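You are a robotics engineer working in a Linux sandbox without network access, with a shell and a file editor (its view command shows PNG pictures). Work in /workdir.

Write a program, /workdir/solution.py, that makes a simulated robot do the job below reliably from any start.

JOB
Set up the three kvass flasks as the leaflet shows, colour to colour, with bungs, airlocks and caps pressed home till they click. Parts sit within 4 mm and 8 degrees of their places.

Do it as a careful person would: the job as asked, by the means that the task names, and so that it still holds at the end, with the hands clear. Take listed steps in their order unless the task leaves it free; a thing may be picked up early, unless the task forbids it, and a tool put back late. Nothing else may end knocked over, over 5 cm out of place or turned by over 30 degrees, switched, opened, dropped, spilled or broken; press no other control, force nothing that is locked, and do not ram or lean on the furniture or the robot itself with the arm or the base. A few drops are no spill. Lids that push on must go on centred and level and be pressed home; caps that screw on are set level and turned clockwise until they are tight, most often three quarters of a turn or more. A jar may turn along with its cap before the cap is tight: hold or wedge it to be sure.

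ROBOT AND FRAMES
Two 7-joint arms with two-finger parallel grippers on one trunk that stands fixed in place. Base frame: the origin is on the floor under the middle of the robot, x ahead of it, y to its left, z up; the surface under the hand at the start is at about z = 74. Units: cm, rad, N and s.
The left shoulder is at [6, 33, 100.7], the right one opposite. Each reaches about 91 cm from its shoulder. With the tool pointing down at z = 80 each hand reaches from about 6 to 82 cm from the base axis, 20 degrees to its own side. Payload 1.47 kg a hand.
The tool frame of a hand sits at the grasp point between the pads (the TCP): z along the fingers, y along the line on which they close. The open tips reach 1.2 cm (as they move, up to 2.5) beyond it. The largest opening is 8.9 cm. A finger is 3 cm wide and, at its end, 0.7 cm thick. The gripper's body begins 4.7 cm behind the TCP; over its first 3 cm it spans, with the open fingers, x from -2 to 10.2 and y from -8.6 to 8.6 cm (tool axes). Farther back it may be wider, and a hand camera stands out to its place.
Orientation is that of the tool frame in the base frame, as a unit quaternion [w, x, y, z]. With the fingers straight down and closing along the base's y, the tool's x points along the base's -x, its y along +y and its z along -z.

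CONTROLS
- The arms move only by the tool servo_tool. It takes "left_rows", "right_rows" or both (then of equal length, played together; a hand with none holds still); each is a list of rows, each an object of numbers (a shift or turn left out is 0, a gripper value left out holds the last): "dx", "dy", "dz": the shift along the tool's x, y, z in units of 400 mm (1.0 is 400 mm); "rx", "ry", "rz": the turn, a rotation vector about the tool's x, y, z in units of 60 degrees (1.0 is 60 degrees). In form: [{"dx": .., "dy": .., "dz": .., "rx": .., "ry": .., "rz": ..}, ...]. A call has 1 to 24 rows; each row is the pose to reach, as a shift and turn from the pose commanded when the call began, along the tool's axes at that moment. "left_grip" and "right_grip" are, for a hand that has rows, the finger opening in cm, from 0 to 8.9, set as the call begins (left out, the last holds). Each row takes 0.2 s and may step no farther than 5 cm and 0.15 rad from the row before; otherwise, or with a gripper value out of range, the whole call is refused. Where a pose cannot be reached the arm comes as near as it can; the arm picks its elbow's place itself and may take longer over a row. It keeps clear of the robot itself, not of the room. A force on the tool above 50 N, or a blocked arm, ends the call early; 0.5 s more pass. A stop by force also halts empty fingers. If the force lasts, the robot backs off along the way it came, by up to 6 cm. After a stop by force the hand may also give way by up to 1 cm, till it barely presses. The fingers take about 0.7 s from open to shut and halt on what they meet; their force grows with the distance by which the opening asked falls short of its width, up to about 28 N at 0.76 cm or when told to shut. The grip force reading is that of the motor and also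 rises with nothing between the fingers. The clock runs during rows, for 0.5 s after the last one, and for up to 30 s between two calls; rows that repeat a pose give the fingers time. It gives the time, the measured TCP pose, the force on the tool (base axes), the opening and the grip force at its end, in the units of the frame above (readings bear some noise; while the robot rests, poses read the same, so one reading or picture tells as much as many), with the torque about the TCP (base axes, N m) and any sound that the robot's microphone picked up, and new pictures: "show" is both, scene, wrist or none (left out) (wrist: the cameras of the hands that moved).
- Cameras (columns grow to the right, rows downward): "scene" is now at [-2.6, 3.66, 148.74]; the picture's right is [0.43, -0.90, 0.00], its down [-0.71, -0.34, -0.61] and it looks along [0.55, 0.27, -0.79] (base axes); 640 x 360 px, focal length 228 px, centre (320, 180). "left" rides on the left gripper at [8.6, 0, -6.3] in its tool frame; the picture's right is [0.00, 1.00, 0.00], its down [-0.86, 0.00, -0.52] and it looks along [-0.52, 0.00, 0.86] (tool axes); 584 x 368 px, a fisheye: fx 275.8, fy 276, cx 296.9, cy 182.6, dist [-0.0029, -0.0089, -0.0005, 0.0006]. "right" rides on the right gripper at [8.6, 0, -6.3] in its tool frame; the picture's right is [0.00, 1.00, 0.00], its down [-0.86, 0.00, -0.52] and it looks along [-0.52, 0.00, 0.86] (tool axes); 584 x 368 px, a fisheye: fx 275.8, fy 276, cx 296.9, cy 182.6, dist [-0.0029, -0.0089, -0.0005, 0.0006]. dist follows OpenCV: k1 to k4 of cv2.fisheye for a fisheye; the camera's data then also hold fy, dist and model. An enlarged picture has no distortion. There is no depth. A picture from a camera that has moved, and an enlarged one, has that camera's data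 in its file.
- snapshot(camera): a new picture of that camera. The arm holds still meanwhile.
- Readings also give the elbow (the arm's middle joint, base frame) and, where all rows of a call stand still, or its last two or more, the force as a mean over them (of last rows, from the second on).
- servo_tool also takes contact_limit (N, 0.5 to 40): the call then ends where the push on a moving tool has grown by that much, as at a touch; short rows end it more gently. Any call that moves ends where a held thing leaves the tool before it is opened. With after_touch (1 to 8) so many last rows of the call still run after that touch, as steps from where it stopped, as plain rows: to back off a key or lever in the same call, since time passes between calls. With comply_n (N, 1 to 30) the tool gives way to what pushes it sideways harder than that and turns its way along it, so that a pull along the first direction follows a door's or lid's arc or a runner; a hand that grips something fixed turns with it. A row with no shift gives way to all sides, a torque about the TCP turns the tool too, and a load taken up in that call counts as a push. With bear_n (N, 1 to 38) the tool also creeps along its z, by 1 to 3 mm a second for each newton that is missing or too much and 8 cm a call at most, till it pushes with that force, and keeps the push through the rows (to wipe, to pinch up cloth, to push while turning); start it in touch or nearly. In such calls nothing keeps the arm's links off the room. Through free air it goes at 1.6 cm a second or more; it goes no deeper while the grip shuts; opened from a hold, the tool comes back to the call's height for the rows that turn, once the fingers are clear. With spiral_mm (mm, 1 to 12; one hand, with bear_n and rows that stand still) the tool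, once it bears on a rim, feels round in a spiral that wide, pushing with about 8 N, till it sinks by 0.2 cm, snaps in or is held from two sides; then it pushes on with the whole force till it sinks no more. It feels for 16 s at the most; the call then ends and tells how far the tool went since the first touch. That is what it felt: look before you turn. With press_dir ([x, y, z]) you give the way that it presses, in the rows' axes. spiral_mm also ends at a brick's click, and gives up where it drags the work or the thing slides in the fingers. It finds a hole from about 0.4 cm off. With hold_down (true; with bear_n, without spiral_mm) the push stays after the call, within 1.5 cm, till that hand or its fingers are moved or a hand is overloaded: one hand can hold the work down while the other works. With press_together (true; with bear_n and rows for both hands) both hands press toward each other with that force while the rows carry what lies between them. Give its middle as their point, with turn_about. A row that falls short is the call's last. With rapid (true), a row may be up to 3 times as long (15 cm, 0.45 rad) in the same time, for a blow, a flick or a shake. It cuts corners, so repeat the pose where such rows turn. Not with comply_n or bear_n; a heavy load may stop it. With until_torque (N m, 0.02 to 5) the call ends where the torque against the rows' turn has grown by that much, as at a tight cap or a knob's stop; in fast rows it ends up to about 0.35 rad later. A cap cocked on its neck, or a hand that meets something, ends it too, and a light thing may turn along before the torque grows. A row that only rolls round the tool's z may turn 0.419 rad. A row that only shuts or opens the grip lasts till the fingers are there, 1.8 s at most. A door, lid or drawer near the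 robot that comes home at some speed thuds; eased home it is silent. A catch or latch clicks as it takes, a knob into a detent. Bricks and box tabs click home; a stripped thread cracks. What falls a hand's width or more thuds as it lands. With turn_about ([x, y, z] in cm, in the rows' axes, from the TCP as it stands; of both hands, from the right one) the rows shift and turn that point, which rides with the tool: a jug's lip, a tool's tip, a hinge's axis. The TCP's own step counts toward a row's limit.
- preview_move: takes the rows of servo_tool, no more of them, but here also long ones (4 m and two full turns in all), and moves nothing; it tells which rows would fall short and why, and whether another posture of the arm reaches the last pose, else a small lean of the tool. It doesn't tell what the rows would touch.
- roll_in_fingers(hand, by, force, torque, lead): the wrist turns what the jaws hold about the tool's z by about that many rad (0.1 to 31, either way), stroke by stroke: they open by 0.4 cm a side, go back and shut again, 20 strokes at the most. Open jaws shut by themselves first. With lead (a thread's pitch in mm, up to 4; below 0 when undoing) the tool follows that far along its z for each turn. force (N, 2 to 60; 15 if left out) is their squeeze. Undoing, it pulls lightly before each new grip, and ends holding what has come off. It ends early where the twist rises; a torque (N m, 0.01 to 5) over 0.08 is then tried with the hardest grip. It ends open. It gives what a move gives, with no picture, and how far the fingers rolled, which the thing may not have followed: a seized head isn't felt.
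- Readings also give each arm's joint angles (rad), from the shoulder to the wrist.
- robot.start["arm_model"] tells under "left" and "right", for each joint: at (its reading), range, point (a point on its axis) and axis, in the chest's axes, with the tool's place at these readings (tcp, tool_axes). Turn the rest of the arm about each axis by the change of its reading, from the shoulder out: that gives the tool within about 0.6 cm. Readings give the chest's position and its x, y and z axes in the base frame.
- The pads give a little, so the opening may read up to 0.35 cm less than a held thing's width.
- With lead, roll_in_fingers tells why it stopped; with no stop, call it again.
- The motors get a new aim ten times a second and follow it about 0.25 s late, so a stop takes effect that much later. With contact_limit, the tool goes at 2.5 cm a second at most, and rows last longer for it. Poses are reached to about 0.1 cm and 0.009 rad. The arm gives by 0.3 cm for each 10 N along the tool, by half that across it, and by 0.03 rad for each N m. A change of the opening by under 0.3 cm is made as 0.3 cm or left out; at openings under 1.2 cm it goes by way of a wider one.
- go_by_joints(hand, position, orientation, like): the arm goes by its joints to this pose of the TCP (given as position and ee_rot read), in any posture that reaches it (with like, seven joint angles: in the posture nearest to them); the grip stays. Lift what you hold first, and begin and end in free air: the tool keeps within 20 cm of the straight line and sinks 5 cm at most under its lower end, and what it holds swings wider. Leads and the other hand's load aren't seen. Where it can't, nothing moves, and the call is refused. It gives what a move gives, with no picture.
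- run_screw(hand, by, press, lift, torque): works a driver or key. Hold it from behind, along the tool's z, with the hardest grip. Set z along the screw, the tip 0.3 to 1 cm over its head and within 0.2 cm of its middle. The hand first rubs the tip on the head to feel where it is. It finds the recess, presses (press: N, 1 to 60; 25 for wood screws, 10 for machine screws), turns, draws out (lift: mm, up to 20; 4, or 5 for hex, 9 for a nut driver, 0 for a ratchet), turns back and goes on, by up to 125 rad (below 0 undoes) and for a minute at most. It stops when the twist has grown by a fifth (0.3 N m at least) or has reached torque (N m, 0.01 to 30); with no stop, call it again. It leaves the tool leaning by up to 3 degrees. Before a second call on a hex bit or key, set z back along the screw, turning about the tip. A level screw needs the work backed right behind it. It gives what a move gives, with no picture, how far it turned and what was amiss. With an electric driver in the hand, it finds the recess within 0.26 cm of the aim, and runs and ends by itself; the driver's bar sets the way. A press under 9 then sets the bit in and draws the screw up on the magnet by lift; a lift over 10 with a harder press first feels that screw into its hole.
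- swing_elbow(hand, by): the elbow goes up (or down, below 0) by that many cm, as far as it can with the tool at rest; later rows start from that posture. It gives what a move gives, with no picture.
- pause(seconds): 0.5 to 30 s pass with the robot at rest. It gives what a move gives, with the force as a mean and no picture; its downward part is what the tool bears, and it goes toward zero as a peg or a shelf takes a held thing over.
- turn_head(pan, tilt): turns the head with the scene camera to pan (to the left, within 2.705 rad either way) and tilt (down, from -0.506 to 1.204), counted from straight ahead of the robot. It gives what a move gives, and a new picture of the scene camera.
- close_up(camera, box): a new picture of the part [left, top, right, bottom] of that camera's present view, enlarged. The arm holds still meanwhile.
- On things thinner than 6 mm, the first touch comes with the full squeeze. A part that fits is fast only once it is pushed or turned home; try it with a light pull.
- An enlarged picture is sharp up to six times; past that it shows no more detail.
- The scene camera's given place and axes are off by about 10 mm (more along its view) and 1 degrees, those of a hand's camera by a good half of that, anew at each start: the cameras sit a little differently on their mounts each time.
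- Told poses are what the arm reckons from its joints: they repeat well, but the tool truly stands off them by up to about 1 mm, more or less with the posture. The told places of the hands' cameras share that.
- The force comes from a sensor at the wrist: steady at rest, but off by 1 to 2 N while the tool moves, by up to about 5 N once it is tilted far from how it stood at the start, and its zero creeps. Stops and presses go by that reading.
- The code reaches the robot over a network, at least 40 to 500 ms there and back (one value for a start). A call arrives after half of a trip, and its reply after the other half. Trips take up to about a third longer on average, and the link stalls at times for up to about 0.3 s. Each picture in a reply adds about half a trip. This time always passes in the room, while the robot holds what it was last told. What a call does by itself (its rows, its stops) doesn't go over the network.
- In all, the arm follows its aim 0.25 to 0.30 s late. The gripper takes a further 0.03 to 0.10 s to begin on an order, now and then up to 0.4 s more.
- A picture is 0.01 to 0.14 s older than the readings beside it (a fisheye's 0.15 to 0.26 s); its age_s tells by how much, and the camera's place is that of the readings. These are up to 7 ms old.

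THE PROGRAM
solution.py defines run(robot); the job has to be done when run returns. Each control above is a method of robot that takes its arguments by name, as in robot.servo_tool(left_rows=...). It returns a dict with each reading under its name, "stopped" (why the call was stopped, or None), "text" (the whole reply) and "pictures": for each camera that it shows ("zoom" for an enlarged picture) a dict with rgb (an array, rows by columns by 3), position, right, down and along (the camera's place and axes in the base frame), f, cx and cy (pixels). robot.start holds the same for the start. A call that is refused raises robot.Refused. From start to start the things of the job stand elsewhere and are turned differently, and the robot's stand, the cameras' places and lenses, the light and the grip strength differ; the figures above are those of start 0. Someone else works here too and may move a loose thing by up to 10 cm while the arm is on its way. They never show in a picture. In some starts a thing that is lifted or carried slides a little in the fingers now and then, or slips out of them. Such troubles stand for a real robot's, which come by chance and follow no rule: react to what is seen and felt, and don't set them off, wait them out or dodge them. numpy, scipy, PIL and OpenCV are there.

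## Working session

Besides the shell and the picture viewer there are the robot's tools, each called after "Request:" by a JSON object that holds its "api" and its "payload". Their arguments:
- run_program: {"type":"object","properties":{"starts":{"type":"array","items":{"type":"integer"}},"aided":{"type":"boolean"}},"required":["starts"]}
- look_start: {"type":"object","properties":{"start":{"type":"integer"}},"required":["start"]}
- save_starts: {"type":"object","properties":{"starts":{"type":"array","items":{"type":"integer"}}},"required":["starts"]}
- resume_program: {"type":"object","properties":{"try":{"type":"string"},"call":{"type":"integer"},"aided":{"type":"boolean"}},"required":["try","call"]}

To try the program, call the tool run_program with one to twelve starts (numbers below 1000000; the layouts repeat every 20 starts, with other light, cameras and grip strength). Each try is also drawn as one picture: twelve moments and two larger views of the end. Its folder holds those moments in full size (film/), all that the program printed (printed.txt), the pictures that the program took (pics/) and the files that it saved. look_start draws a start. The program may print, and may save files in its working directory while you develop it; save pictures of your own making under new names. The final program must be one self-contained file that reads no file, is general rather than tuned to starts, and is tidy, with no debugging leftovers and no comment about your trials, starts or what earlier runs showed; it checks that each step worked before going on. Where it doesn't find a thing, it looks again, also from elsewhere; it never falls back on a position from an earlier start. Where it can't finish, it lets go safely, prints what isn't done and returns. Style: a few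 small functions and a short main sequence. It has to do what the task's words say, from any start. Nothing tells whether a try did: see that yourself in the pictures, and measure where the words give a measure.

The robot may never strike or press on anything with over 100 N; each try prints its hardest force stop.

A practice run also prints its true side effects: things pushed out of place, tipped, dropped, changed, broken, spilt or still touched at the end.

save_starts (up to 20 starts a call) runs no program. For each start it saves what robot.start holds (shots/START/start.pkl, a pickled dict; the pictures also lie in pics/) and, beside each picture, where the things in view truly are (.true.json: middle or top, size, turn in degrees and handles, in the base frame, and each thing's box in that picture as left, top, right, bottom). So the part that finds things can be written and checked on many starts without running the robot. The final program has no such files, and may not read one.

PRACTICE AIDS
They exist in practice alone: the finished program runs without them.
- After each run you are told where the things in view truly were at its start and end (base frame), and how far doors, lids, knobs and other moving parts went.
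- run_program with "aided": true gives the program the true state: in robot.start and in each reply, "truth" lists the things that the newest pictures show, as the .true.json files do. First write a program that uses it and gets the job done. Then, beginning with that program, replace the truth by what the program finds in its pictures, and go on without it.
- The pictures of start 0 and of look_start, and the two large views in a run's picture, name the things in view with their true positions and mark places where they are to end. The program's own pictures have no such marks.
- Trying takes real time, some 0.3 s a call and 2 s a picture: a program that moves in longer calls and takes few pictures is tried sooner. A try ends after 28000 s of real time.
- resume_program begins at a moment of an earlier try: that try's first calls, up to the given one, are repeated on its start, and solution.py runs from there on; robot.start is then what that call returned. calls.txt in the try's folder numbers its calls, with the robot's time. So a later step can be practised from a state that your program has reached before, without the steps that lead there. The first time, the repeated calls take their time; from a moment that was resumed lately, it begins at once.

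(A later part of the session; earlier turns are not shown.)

View /workdir/dev/m.png

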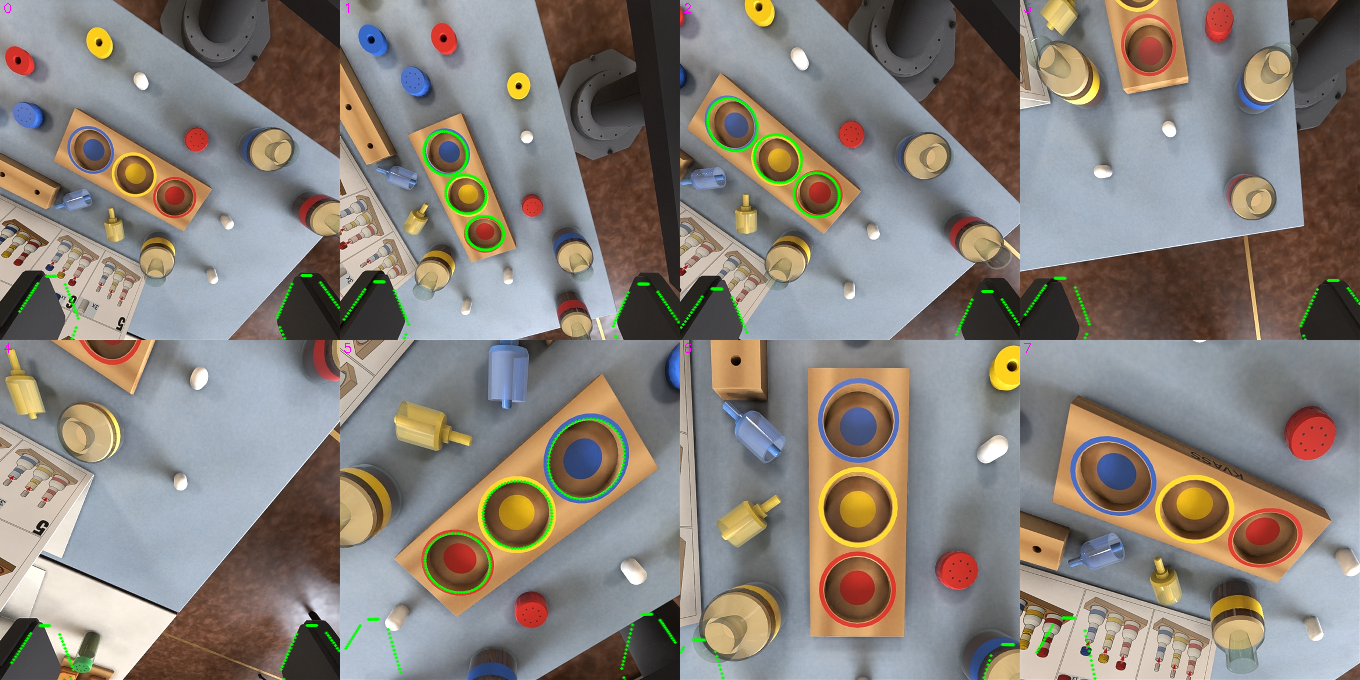

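```bash
cd /workdir && wc -l src/*.py && cat src/a_base.py src/b_things.py
```

```text
  227 src/a_base.py
  191 src/b_things.py
  193 src/c_vision.py
   53 src/d_stand.py
  115 src/e_spot.py
  303 src/f_scene.py
  422 src/g_act.py
 1504 total
"""Sets up three kvass flasks: flasks, bungs, airlocks, float bells, dust caps.

Lengths are in cm, angles of the tool in degrees, all in the robot's base frame.
"""
import contextlib
import copy
import itertools
from dataclasses import dataclass, replace

import cv2
import numpy as np
from scipy.optimize import least_squares
from scipy.spatial.transform import Rotation

UP = np.array([0.0, 0.0, 1.0])
COLOURS = ("red", "yellow", "blue")
STEPS = ("flask", "bung", "airlock", "bell", "cap")
CLICKING = ("bung", "airlock", "cap")
TABLE = 74.0


class Trouble(Exception):
    """A step did not work out."""


# ---------------------------------------------------------------- geometry

def unit(v):
    return v / np.maximum(np.linalg.norm(v, axis=-1, keepdims=True), 1e-9)


def apart(a, b):
    """Horizontal distance."""
    return float(np.hypot(a[0] - b[0], a[1] - b[1]))


def heading(degrees, rise=0.0):
    turn, rise = np.radians([degrees, rise])
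    return np.array([np.cos(turn) * np.cos(rise), np.sin(turn) * np.cos(rise), np.sin(rise)])


def azimuth(v):
    return float(np.degrees(np.arctan2(v[1], v[0])))


def wrap(degrees):
    return (degrees + 180) % 360 - 180


def attitude(yaw, pitch):
    """Tool axes with the jaws closing level; a positive pitch tilts the fingers away from the camera."""
    return Rotation.from_euler("ZY", [yaw, -pitch], degrees=True).as_matrix() * [-1, 1, -1]


@dataclass
class Pose:
    """Place of the grasp point and attitude of the tool; yaw counts on past a half turn."""
    p: np.ndarray
    yaw: float
    pitch: float

    @property
    def R(self):
        return attitude(self.yaw, self.pitch)

    def shifted(self, by):
        return replace(self, p=self.p + by)

    def at_height(self, z):
        return self.shifted(UP * (z - self.p[2]))

    def near(self, other, scale=1.0):
        turn = np.hypot(self.yaw - other.yaw, self.pitch - other.pitch)
        return np.linalg.norm(self.p - other.p) < 0.6 * scale and turn < 20 * scale

    def towards(self, other, shift, turn):
        """Evenly spaced poses up to the other one, no more than a shift and a turn apart."""
        way, yaw, pitch = other.p - self.p, other.yaw - self.yaw, other.pitch - self.pitch
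        n = int(max(np.linalg.norm(way) / shift, np.hypot(yaw, pitch) / turn)) + 1
        return [Pose(self.p + way * t, self.yaw + yaw * t, self.pitch + pitch * t) for t in np.arange(1, n + 1) / n]


# ---------------------------------------------------------------- the arms

CAMERA_PLACE = np.array([8.6, 0.0, -6.3])
CAMERA_AXES = np.array([[0, 1, 0], [-0.8549, 0, -0.5187], [-0.5187, 0, 0.8549]]).T
REST_JOINTS = [-0.35, -0.63, -0.23, 2.14, -0.14, 1.62, -2.63]
OPEN, REACH = 8.9, 63.0


class Arm:
    def __init__(self, robot, name):
        self.robot, self.name = robot, name
        self.side = 1 if name == "left" else -1
        self.shoulder = robot.start["chest position"] + np.array(robot.start["arm_model"][name]["point"][0])
        self.rest = Pose(np.array([28.0, 52.0 * self.side, 112.0]), 60.0 * self.side, 0.0)
        self.lens = robot.start["pictures"][name]
        self.mount, self.table_colour = np.zeros(6), np.log([125.0, 130.0, 134.0])
        self.sounds = ""
        self.note(robot.start)

    def note(self, reply):
        """Takes over the readings of a reply."""
        w, x, y, z = reply[self.name + "_ee_rot"]
        self.p, self.R = np.array(reply[self.name + "_position"], float), Rotation.from_quat([x, y, z, w]).as_matrix()
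        self.force, self.gap = np.array(reply[self.name + "_force"], float), reply[self.name + "_finger_gap"]
        wound = azimuth(self.p - self.shoulder) + self.side * (180 + np.degrees(reply[self.name + "_joint angles"][6]))
        yaw = wound + wrap(azimuth(self.R[:, 1]) - 90 - wound)
        self.pose = Pose(self.p, yaw, float(np.degrees(np.arctan2(self.R[:, 2] @ heading(yaw), -self.R[2, 2]))))
        self.sounds += " ".join(line for line in reply["text"].splitlines() if line.startswith("heard"))
        return reply

    @property
    def resting(self):
        return apart(self.p, self.rest.p) < 2

    def wrist(self, p, fingers):
        """Where the forearm ends, given the grasp point and the way in which the fingers point."""
        behind = p - 24.7 * fingers
        return behind + 7.6 * unit(np.cross(fingers, np.cross(self.shoulder - behind, fingers)))

    def stretch(self, pose):
        return float(np.linalg.norm(self.wrist(pose.p, pose.R[:, 2]) - self.shoulder))

    def straightness(self, pose):
        """From 0 to 1: how nearly the fingers are in line with the forearm, or beyond it, where the wrist may flip over."""
        fingers = pose.R[:, 2]
        arm = pose.p - 24.7 * fingers - self.shoulder
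        out, length = unit(arm * [1, 1, 0]), max(np.linalg.norm(arm) - 5, 8)
        slope = np.arccos(min((350 + length ** 2) / (70.2 * length), 1)) + 0.22 - np.arctan2(arm[2], arm @ out)
        return ramp(np.arctan2(-fingers[2], fingers @ out) - slope, 0.2, -0.2) * ramp(abs(np.cross(out, fingers)[2]), 0.65, 0.3)

    def within_reach(self, pose):
        """The pose, drawn in towards the shoulder as far as is needed."""
        while self.stretch(pose) > REACH and apart(pose.p, self.shoulder) > 30:
            pose = pose.shifted(unit((self.shoulder - pose.p) * [1, 1, 0]) * (self.stretch(pose) - REACH + 0.05))
        return pose

    def winding(self, pose):
        """How far the wrist is turned on from the stop at which the camera faces the shoulder."""
        return self.side * (pose.yaw - azimuth(pose.p - self.shoulder))

    def wound(self, pose):
        """The same pose with its yaw counted as this wrist gets there."""
        return replace(pose, yaw=pose.yaw - self.side * 360 * np.floor(self.winding(pose) / 360))

    def rows(self, poses):
        steps = [np.r_[(q.p - self.p) @ self.R / 40, Rotation.from_matrix(self.R.T @ q.R).as_rotvec() * 3 / np.pi]
                 for q in poses]
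        return [dict(zip(("dx", "dy", "dz", "rx", "ry", "rz"), map(float, step))) for step in steps]

    def servo(self, rows, grip=None, **options):
        if grip is not None:
            options[self.name + "_grip"] = float(np.clip(grip, 0, OPEN))
        try:
            return self.note(self.robot.servo_tool(**{self.name + "_rows": rows}, **options))
        except self.robot.Refused as refusal:
            raise Trouble(f"a move was refused ({refusal})") from refusal

    def move(self, *goals, step=4.0, settle=1, **options):
        """Goes through the goals in straight lines; tells whether it got there without a stop."""
        path = [self.pose]
        for goal in goals:
            path += path[-1].towards(goal, step, 7.0)
        path = path[1:] + path[-1:] * settle
        for first in range(0, len(path), 20):
            if self.servo(self.rows(path[first:first + 20]), **options)["stopped"]:
                return False
            if np.linalg.norm(self.p - path[first:first + 20][-1].p) > 0.8:
                return False
        return True

    def reaches(self, goals):
        """Whether the arm could go through the goals from where it is."""
        path = [self.pose]
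        for goal in goals:
            path += [] if goal.near(path[-1], 0.1) else path[-1].towards(goal, 80.0, 70.0)
        while len(path) > 25:
            del path[1 + int(np.argmin([np.linalg.norm(a.p - b.p) + abs(a.yaw - b.yaw) for a, b in zip(path, path[2:])]))]
        try:
            return "every row is in reach" in self.robot.preview_move(**{self.name + "_rows": self.rows(path[1:] or path)})["text"]
        except self.robot.Refused:
            return False

    def set_jaws(self, gap):
        self.servo([{"dx": 0.0}] * 4, grip=gap)

    def bear_down(self, force, **options):
        self.servo([{"dx": 0.0}] * 4, bear_n=force, press_dir=(-UP @ self.R).tolist(), **options)

    def unwind(self):
        """From free air, brings the arm to its resting place with the elbow up and the wrist unwound; tells whether it could."""
        x, y, z, w = Rotation.from_matrix(self.rest.R).as_quat()
        with contextlib.suppress(self.robot.Refused):
            self.note(self.robot.go_by_joints(hand=self.name, position=self.rest.p.tolist(),
                                              orientation=[w, x, y, z], like=REST_JOINTS))
        return self.resting

    def come_to_rest(self):
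        for _ in range(6):
            before = self.p + self.R @ CAMERA_PLACE
            self.note(self.robot.pause(seconds=0.6))
            if np.linalg.norm(self.p + self.R @ CAMERA_PLACE - before) < 0.04:
                return

    def look(self, point, radius):
        """An enlarged picture of the hand's camera that shows so many cm round a point."""
        self.come_to_rest()
        x, y, z = ((point - self.p) @ self.R - CAMERA_PLACE) @ CAMERA_AXES
        half, z = min(0.85, radius / max(z, 1.0)), max(z, 1.0)
        middle = np.clip([x / z, y / z], [-0.9, min(-0.8 + half / 2, 0)], [0.9, 0.6])
        corners = middle + half * np.array([[-1, -1], [-1, 1], [1, -1], [1, 1]])
        slope = np.maximum(np.linalg.norm(corners, axis=1, keepdims=True), 1e-6)
        u, v = (corners * np.arctan(slope) / slope * self.lens["f"] + [self.lens["cx"], self.lens["cy"]]).T
        height, width = self.lens["rgb"].shape[:2]
        box = np.clip([u[:2].max(), v[::2].max(), u[2:].min(), v[1::2].min()], 0, [width, height] * 2)
        reply = self.robot.close_up(camera=self.name, box=[int(b) for b in box])
        return View(reply["pictures"]["zoom"], self)


def viewpoint(point, yaw, pitch, height):
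    """The pose at that height from which the camera has the point well clear of the fingers."""
    R = attitude(yaw, pitch)
    sight = R @ CAMERA_AXES @ [0, -0.2, 1]
    camera = point - sight * (point[2] - height - (R @ CAMERA_PLACE)[2]) / sight[2]
    return Pose(camera - R @ CAMERA_PLACE, yaw, pitch)


# ---------------------------------------------------------------- the things

@dataclass
class Shape:
    """A body of revolution, as (height, radius) pairs from its foot up."""
    profile: list
    marks: list = ()      # further circles that show on it
    width: float = 0.0    # between the jaws
    station: float = 0.0  # height at which the jaws take it
    depth: float = 0.0    # how far the finger tips reach past that point
    seat: float = 0.0     # height of its foot over the foot of what it sits on
    opaque: list = None   # the profile of what shows through its glass
    rises: tuple = (0,)   # the angles at which its axis rises when it lies on its side
    soft: bool = False    # the jaws squash it
    smooth: bool = False  # only its outline shows

    @property
    def height(self):
        return self.profile[-1][0]

    @property
    def radius(self):
        return max(r for _, r in self.profile)


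STAND_SIZE, RACK_SIZE, LEAFLET_SIZE = (10.4, 28.0, 2.9), (5.0, 19.0, 3.0), (19.4, 41.8, 26.0)
WELL_PITCH, WELL_DEPTH, IN_RACK, LEAFLET_LEAN = 8.8, 1.6, 0.55, np.radians(30)
SHAPES = {
    "well": Shape([(0, 4.15)]),
    "floor": Shape([(0, 1.95)]),
    "flask": Shape([(0, 3.5), (7.6, 3.5), (8.7, 2.8), (9.7, 1.85), (11.8, 1.85)], [(11.8, 1.68)], 3.7, 10.9, 1.0, -1.6,
                   [(3.6, 3.49), (5.87, 3.49), (6.77, 3.25), (7.5, 3.17)]),
    "foam": Shape([(6.8, 3.25), (7.5, 3.17)]),
    "band": Shape([(3.6, 3.5), (5.9, 3.5)]),
    "bung": Shape([(0, 1.3), (1.2, 1.32), (1.2, 1.9), (2.4, 1.9)], [(2.4, 0.68)], 3.8, 1.8, 0.4, 10.6,
                  rises=(0, 26), soft=True),
    "airlock": Shape([(0.05, 0.35), (0.18, 0.47), (2.27, 0.47), (2.27, 0.8), (3.0, 0.8), (3.0, 1.6), (3.4, 1.8),
                      (7.02, 1.8), (7.02, 0.47), (7.45, 0.47), (7.6, 0.36)], [], 3.6, 4.9, 1.2, 0.2),
    "bell": Shape([(0, 1.06), (2.92, 1.06), (3.22, 0.95), (3.4, 0.72)], [], 2.1, 2.4, 0.6, 4.6, smooth=True),
    "cap": Shape([(0, 2.14), (2.02, 2.14), (2.4, 1.96)], [], 4.3, 1.4, 0.8, 6.3),
}
TOPPLED = replace(SHAPES["flask"], marks=[], width=7.0, station=5.0, opaque=[(0.5, 3.25), (3.6, 3.25), *SHAPES["flask"].opaque])


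@dataclass(eq=False)
class Thing:
    kind: str
    colour: str
    foot: np.ndarray
    axis: np.ndarray
    trust: float = 0.0
    toppled: bool = False  # a flask that is taken by its body

    def __str__(self):
        return f"{self.colour} {self.kind}"

    @property
    def shape(self):
        return TOPPLED if self.toppled else SHAPES[self.kind]

    @property
    def middle(self):
        return self.at(self.shape.height / 2)

    @property
    def upright(self):
        return self.axis[2] > 0.99

    @property
    def lying(self):
        return abs(self.axis[2]) < 0.99

    @property
    def top(self):
        return self.at(self.shape.height)

    def at(self, height):
        return self.foot + self.axis * height

    def moved(self, shift, turn=np.zeros(3)):
        """Shifted, and turned about its middle."""
        axis = Rotation.from_rotvec(turn).apply(self.axis)
        return replace(self, foot=self.middle + shift - axis * self.shape.height / 2, axis=axis)

    def circles(self, pairs, n):
        """Points round it at each (height, radius), and the outward directions."""
        a = unit(np.cross(self.axis, UP if abs(self.axis[2]) < 0.9 else [1, 0, 0]))
        angles = np.linspace(0, 2 * np.pi, n, endpoint=False)[:, None]
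        out = np.cos(angles) * a + np.sin(angles) * np.cross(self.axis, a)
        return np.array([self.at(z) + r * out for z, r in pairs]), out

    def hulls(self):
        """Point sets whose convex hulls make up the body."""
        rings = self.circles(self.shape.profile, 32)[0]
        return [rings[i:i + 2].reshape(-1, 3) for i in range(max(1, len(rings) - 1))]

    def distance(self, points):
        """How far points are from it."""
        offset = points - self.foot
        height = offset @ self.axis
        radius = np.linalg.norm(offset - height[..., None] * self.axis, axis=-1)
        return np.minimum.reduce([outside(radius - max(r0, r1), abs(height - (z0 + z1) / 2) - (z1 - z0) / 2)
                                  for (z0, r0), (z1, r1) in zip(self.shape.profile, self.shape.profile[1:]) if z1 > z0])

    def edges(self, eye):
        """Points on the rims and flanks that show from the eye, each with its edge's direction."""
        points, tangents, profile = [], [], self.shape.opaque or self.shape.profile
        for z, r in [*profile, *self.shape.marks]:
            ring, out = self.circles([(z, r)], int(14 + 22 * min(r, 2.5)))
            points.append(ring[0]), tangents.append(np.cross(self.axis, out))
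        side = unit(np.cross(self.axis, eye - self.middle))
        front = np.cross(side, self.axis)
        for (z0, r0), (z1, r1) in zip(profile, profile[1:]):
            for t in (np.arange(int((z1 - z0) / 0.22)) + 0.5) / max(1, int((z1 - z0) / 0.22)):
                z, r, flare = z0 + t * (z1 - z0), r0 + t * (r1 - r0), (r1 - r0) / (z1 - z0)
                sight = eye - self.at(z)
                cos = (r + flare * (sight @ self.axis)) / max(sight @ front, 1e-6)
                for sign in (-1, 1) if abs(cos) < 0.95 else ():
                    out = cos * front + sign * np.sqrt(1 - cos ** 2) * side
                    points.append([self.at(z) + r * out]), tangents.append([self.axis + flare * out])
        points, tangents = np.vstack(points), np.vstack(tangents)
        along = np.r_[np.geomspace(0.1, 8, 24), -np.geomspace(0.1, 3, 12 * self.shape.smooth)]
        rays = points[:, None] + unit(eye - points)[:, None] * along[:, None] - self.foot
        heights = rays @ self.axis
        radii = np.interp(heights, *np.transpose(profile), left=0, right=0)
        shown = (np.linalg.norm(rays - heights[..., None] * self.axis, axis=2) > radii - 0.02).all(axis=1)
        return points[shown], tangents[shown]


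# Straight edges in the outline of an open finger, in the tool frame: from the pad's face outward, from the tip on.
FINGER_EDGES = [((1.0, 0.06, -0.05), (-1.3, 0.06, -0.05)), ((-1.44, 0.06, -0.4), (-1.44, 0.06, -2.1)),
                ((1.5, 0.3, -0.06), (1.5, 0.65, -0.06)), ((1.5, 0.81, -0.4), (1.5, 0.82, -1.5))]


@dataclass(eq=False)
class Fingers:
    """The hand's own fingers, as a thing that can be fitted to a picture."""
    middle: np.ndarray
    R: np.ndarray
    gap: float
    kind: str = "fingers"
    colour: str = "black"
    trust: float = 0.0

    def moved(self, shift, turn):
        return replace(self, middle=self.middle + shift, R=Rotation.from_rotvec(turn).as_matrix() @ self.R)

    def edges(self, eye):
        lines = np.array([np.linspace(a, b, 12) for a, b in FINGER_EDGES]) + [0, self.gap / 2, finger_tip(self.gap)]
        lines = np.vstack([lines, lines * [1, -1, 1]]) @ self.R.T
        return self.middle + lines.reshape(-1, 3), unit(np.gradient(lines, axis=1)).reshape(-1, 3)


def corners(middle, size):
    return middle + np.array(list(itertools.product((-0.5, 0.5), repeat=3))) * size


@dataclass(eq=False)
class Block:
    """A box that stands on the table; its front may lean back."""
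    foot: np.ndarray
    yaw: float
    size: tuple
    lean: float = 0.0

    @property
    def axes(self):
        return np.array([heading(self.yaw), heading(self.yaw + 90), UP])

    def hulls(self):
        points = corners(UP * self.size[2] / 2, self.size)
        if self.lean:
            points[1::2, 0] = self.size[2] * np.tan(self.lean) - self.size[0] / 2
        return [self.foot + points @ self.axes]

    def distance(self, points):
        x, y, z = np.moveaxis((points - self.foot) @ self.axes.T, -1, 0)
        front = z * np.sin(self.lean) - (x + self.size[0] / 2) * np.cos(self.lean)
        return outside(np.maximum(front, x - self.size[0] / 2), abs(y) - self.size[1] / 2, z - self.size[2])


def outside(*gaps):
    """The distance from a body, given the distances from its faces."""
    return np.sqrt(sum(np.maximum(g, 0) ** 2 for g in gaps)) + np.minimum(np.maximum.reduce(gaps), 0)


def finger_tip(gap):
    """How far the finger tips reach beyond the grasp point."""
    return np.sqrt(5.5 ** 2 - (gap / 2 - 0.9) ** 2) - 3
```

```bash
cd /workdir && cat src/c_vision.py src/d_stand.py
```

```text
# ---------------------------------------------------------------- pictures

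def ramp(x, low, high):
    return np.clip((x - low) / (high - low), 0, 1)


def paint(size, polygons):
    """A mask of the convex hulls of point sets given in pixels."""
    mask = np.zeros(size, np.uint8)
    for points in polygons:
        cv2.fillConvexPoly(mask, cv2.convexHull(np.int32(np.clip(points, -9e3, 9e3) * 16)), 1, shift=4)
    return mask


def sample(image, uv):
    flat = np.float32(uv).reshape(-1, uv.shape[-2], 2)
    return cv2.remap(image, flat, None, cv2.INTER_LINEAR).reshape(uv.shape[:-1] + image.shape[2:])


class View:
    """An enlarged picture of a hand's camera."""

    def __init__(self, picture, arm):
        self.arm, self.p, self.R, self.gap = arm, arm.p, arm.R, arm.gap
        self.f, self.centre = picture["f"], np.array([picture["cx"], picture["cy"]])
        self.light = np.log(cv2.GaussianBlur(np.float32(picture["rgb"]), (0, 0), 0.7) + 4)
        self.size, self.squash = self.light.shape[:2], 1.0

    @property
    def eye(self):
        return self.p + self.R @ (CAMERA_PLACE + self.arm.mount[:3])

    @property
    def axes(self):
        return self.R @ CAMERA_AXES @ Rotation.from_rotvec(self.arm.mount[3:]).as_matrix()

    def from_eye(self, points):
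        return (points - self.eye) @ self.axes

    def project(self, points):
        seen = self.from_eye(points)
        return self.centre + self.f * seen[..., :2] * [self.squash, 1] / np.maximum(seen[..., 2:], 0.5)

    def tint(self, name):
        """How well each pixel matches a colour, judged against the colour of the table top."""
        red, green, blue = np.moveaxis(self.light - np.float32(self.arm.table_colour), 2, 0)
        a, b, bright = red - green, blue - green, (red + green + blue) / 3
        lit = ramp(np.maximum(red, blue), -1.3, -0.9)
        if name == "red":
            return ramp(a + 0.9 * b, 0.08, 0.24) * ramp(a, 0.1, 0.22) * lit
        if name == "yellow":
            return ramp(-b - 1.5 * a, 0.08, 0.2) * ramp(a, 0.02, 0.08) * ramp(-b, 0.25, 0.45) * lit
        if name == "blue":
            return ramp(b - a, 0.07, 0.19) * lit
        if name == "black":
            return ramp(bright, -0.3, -0.7)
        if name == "white":
            return ramp(a - b + 0.22 * bright, 0.04, 0.12) * ramp(a - b, 0.48, 0.38) * ramp(abs(a + b), 0.24, 0.14) * lit
        a0, b0 = {"foam": (0.18, -0.37), "wood": (0.35, -0.48), "table": (0.01, -0.01)}[name]
        return ramp(np.hypot(a - a0, 0.6 * (b - b0)), 0.13, 0.06) * ramp(bright, -1.0, -0.7)

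    def clear_of(self, hulls):
        """A mask of the pixels that show neither the robot's own fingers nor one of the given bodies."""
        tip, fingers = finger_tip(self.gap), []
        for side in (-1, 1):
            pad = corners([0, side * (self.gap / 2 + 0.6), tip - 2], [3.2, 1.4, 4.3])
            link = corners([0, side * (self.gap / 2 + 2.5), tip - 6], [3.2, 4.5, 3])
            fingers.append(self.p + np.vstack([pad, link]) @ self.R.T)
        return np.float32(1 - paint(self.size, [self.project(h) for h in [*fingers, *hulls]]))


# ---------------------------------------------------------------- fitting a shape to the edges in a picture

def twists(shifts=(), turns=()):
    """The ways in which a fit may move a thing, each as large as it is likely to be."""
    return np.array([np.r_[s, 0, 0, 0] for s in shifts] + [np.r_[0, 0, 0, t] for t in turns])


def level(span):
    return [span * heading(0), span * heading(90)]


def edge_strength(view, uv, normals, reach):
    """How sharply the picture changes along each normal, from -reach to reach pixels."""
    offsets = np.arange(-reach - 1, reach + 2)[None, :, None] * normals[:, None]
    along = normals[:, None, ::-1] * [1, -1]
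    light = sum(sample(view.light, uv[:, None] + offsets + k * along) for k in (-2, -1, 0, 1, 2)) / 5
    return np.linalg.norm(light[:, 2:] - light[:, :-2], axis=2), uv[:, None] + offsets[:, 1:-1]


def best_offset(evidence, slopes, span):
    """The move, within the span, that lays the most points on edges: a random search that narrows down."""
    rng, rows, reach = np.random.default_rng(0), np.arange(len(slopes)), evidence.shape[1] // 2
    tries = rng.uniform(-span, span, (2400, slopes.shape[1]))
    spacing = span * 1.5 / 2400 ** (1 / slopes.shape[1])
    for _ in range(4):
        blur = max(0.7, spacing * np.sqrt((slopes ** 2).sum(axis=1).mean()) / 2)
        smooth = cv2.GaussianBlur(evidence, (2 * int(3 * blur) + 1, 1), blur)
        score = smooth[rows, np.clip(np.rint(tries @ slopes.T).astype(int) + reach, 0, 2 * reach)].mean(axis=1)
        best = tries[np.argsort(-score * (1 - 0.05 * (tries ** 2).mean(axis=1)))[:40]]
        tries = np.vstack([best, np.repeat(best, 30, axis=0) + rng.normal(0, spacing, (1200, slopes.shape[1]))])
        spacing /= 2
    return best[0]


def nearest_offset(strength, slopes):
    """The small move that lays the points exactly on the edges next to them, and the share that then lie on one."""
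    rows, reach = np.arange(len(slopes)), strength.shape[1] // 2
    peak = 1 + np.argmax((strength * np.exp(-2 * np.linspace(-1, 1, 2 * reach + 1) ** 2))[:, 1:-1], axis=1)
    before, on, after = (strength[rows, peak + k] for k in (-1, 0, 1))
    miss = peak - reach + np.clip((before - after) / np.minimum(2 * (before - 2 * on + after), -1e-6), -1, 1)
    sharp, move = ramp(on, 0.02, 0.08) * (on >= 0.9 * np.maximum(before, after)), np.zeros(slopes.shape[1])
    for _ in range(6):
        weight = sharp / (1 + ((miss - slopes @ move) * 4 / reach) ** 2)
        move = np.linalg.solve(slopes.T * weight @ slopes + 10 * np.eye(len(move)), slopes.T * weight @ miss)
    return move, float(np.mean(sharp * (abs(miss - slopes @ move) < reach / 3)))


def fit(view, thing, ways, clear=None):
    """Moves a thing in the given ways till its edges lie on those in the picture; trust tells how many do."""
    tint = np.maximum(view.tint(thing.colour), view.tint("foam") * (thing.kind == "flask"))
    clear = np.ones(view.size, np.float32) if clear is None else clear
    for span in (1.0, 0.2, 0, 0):
        points, tangents = thing.edges(view.eye)
        shown = sample(clear, view.project(points)[None])[0] > 0.99
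        if shown.sum() < max(12, 0.3 * len(points)):
            return replace(thing, trust=0.0)
        points, tangents = points[shown], tangents[shown]
        uv = view.project(points)
        normals = unit(view.project(points + 0.01 * tangents) - uv)[:, ::-1] * [1, -1]
        slopes = np.transpose([100 * ((view.project(points + 0.01 * (w[:3] + np.cross(w[3:], points - thing.middle)))
                                       - uv) * normals).sum(axis=1) for w in ways])
        near = int(np.clip(0.12 * view.f / np.linalg.norm(thing.middle - view.eye), 3, 7))
        strength, places = edge_strength(view, uv, normals, near + int(min(140, span * abs(slopes).sum(axis=1).max())))
        if span:
            own = cv2.dilate(sample(tint, places), np.ones((1, 7)))
            move = best_offset(np.float32(np.tanh(strength / 0.12) * (0.3 + own)), slopes, span)
        else:
            move, thing.trust = nearest_offset(strength, slopes)
        thing = thing.moved(*(move @ ways).reshape(2, 3))
    return thing


# ---------------------------------------------------------------- finding things by colour and outline

GRID_CORNER, GRID_SIZE, GRID_SCALE = np.array([5.0, -65.0]), (780, 600), 6.0


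class Plan:
    """A picture laid flat on the level plane at a given height, as seen from above."""

    def __init__(self, view, z, hulls=()):
        self.view, self.z, self.eye = view, z, view.eye
        cells = np.mgrid[:GRID_SIZE[0], :GRID_SIZE[1]][::-1].transpose(1, 2, 0)
        self.uv = np.float32(view.project(self.place(cells)))
        self.clear = view.clear_of(hulls)
        self.seen = sample(self.clear, self.uv)

    def place(self, cells):
        return np.concatenate([GRID_CORNER + cells / GRID_SCALE, np.full(cells.shape[:-1] + (1,), self.z)], axis=-1)

    def cells(self, points):
        rays = points - self.eye
        return ((self.eye + rays * (self.z - self.eye[2]) / np.minimum(rays[..., 2:], -0.5))[..., :2] - GRID_CORNER) * GRID_SCALE

    def tint(self, name):
        return sample(self.view.tint(name) * self.clear, self.uv)

    def stencil(self, hulls):
        """The outline of a body as a mask with a margin, and the cell of the mask's corner."""
        polygons = [self.cells(h) for h in hulls]
        low, high = np.vstack(polygons).min(axis=0).astype(int) - 6, np.vstack(polygons).max(axis=0).astype(int) + 7
        return np.float32(paint(np.clip(high - low, 1, 400)[::-1], [p - low for p in polygons])), low


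def window(image, low, size):
    """A part of an image, which may reach beyond its border."""
    return cv2.warpAffine(image, np.float32([[1, 0, -low[0]], [0, 1, -low[1]]]), (int(size[1]), int(size[0])))


def match(plan, tint, hulls, reach):
    """Slides a body's outline over a tint: the best shift, the area it explains, and how well it is filled."""
    mask, low = plan.stencil(hulls)
    border = cv2.dilate(mask, np.ones((7, 7))) - mask
    reach = int(reach * GRID_SCALE)
    colour, seen = (window(image, low - reach, np.add(mask.shape, 2 * reach)) for image in (tint, plan.seen))
    gain = cv2.matchTemplate(2 * colour - seen, mask, cv2.TM_CCORR) - 0.5 * cv2.matchTemplate(colour, border, cv2.TM_CCORR)
    u, v = cv2.minMaxLoc(gain)[3]
    colour = colour[v:v + mask.shape[0], u:u + mask.shape[1]]
    filled = (colour * mask).sum() / max(mask.sum(), 1) - 0.5 * (colour * border).sum() / max(border.sum(), 1)
    return np.array([u - reach, v - reach, 0]) / GRID_SCALE, gain[v, u] / GRID_SCALE ** 2, filled


def spot_wells(view, z):
    """The three coloured rings of the stand, or None."""
    plan, wells = Plan(view, z), {}
    radius = np.hypot(*np.mgrid[-30:31, -30:31]) / GRID_SCALE
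    ring, beside = abs(radius - 3.97) < 0.3, abs(abs(radius - 3.97) - 0.8) < 0.2
    for colour in COLOURS:
        likeness = cv2.filter2D(plan.tint(colour), -1, np.float32(ring / ring.sum() - beside / beside.sum()))
        _, best, _, cell = cv2.minMaxLoc(likeness)
        wells[colour] = fit(view, Thing("well", colour, plan.place(np.array(cell)), UP), twists(level(0.4) + [1.5 * UP]), plan.clear)
        if best < 0.2 or wells[colour].trust < 0.5:
            return None
    gaps = sorted(apart(a.foot, b.foot) for a, b in itertools.combinations(wells.values(), 2))
    return wells if np.allclose(gaps, [8.8, 8.8, 17.6], rtol=0.12) else None


def spot_fingers(view):
    ways, roll = 1.1 * view.axes.T, [0.02 * view.axes[:, 2]]
    tries = [fit(view, Fingers(view.p + ways[2] * far, view.R, view.gap), twists(ways)) for far in (-1, 0, 1)]
    return fit(view, max(tries, key=lambda seen: seen.trust), twists(ways / 4, roll))


def calibrate(arm, views, z):
    """Works out how the camera sits on the hand from several pictures of the stand and the fingers; returns the wells."""
    sightings = []
    for view in views:
        for colour, ring in (spot_wells(view, z) or {}).items():
            floor = fit(view, Thing("floor", colour, ring.foot - WELL_DEPTH * UP, UP), twists(level(0.3) + [UP]))
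            sightings += [(view, COLOURS.index(colour), drop, view.project(circle.foot), circle.foot + drop * UP)
                          for circle, drop in ((ring, 0), (floor, WELL_DEPTH)) if circle.trust > 0.7]
    fingers = [view.from_eye(seen.middle) for view in views if (seen := spot_fingers(view)).trust > 0.8]
    if len({view for view, *_ in sightings}) < 3 or not fingers:
        return None

    def misses(x):
        arm.mount, wells = x[:6], np.c_[x[6:12].reshape(3, 2), [x[12]] * 3]
        pixels = [(view.project(wells[i] - drop * UP) - uv) * 400 / view.f for view, i, drop, uv, _ in sightings]
        pitch = np.sort([apart(a, b) for a, b in itertools.combinations(wells, 2)]) - WELL_PITCH * np.array([1, 1, 2])
        return np.r_[np.ravel(pixels), 10 * pitch, 100 * (views[0].from_eye(views[0].p) - np.median(fingers, axis=0))]

    first = [np.mean([s[4] for s in sightings if s[1] == i], axis=0) for i in range(3)]
    x = least_squares(misses, np.r_[arm.mount, np.ravel([w[:2] for w in first]), z], loss="soft_l1", f_scale=0.5).x
    arm.mount = x[:6]
    calibrate.res = misses(x)
    return {colour: Thing("well", colour, np.r_[x[6 + 2 * i:8 + 2 * i], x[12]], UP) for i, colour in enumerate(COLOURS)}


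def learn_table_colour(arm, view, middle):
    """Takes the colour of the table top from round the stand."""
    spots = middle + np.mgrid[-11:11.1:0.5, -21:21.1:0.5, :1].reshape(3, -1).T
    uv = view.project(spots[(abs(spots - middle)[:, :2] > [7, 16]).any(axis=1)])[None]
    light = sample(view.light, uv)[sample(view.clear_of([]), uv) > 0.99]
    arm.table_colour = np.median(light - light[:, 1:2], axis=0) + np.median(light[:, 1])
```

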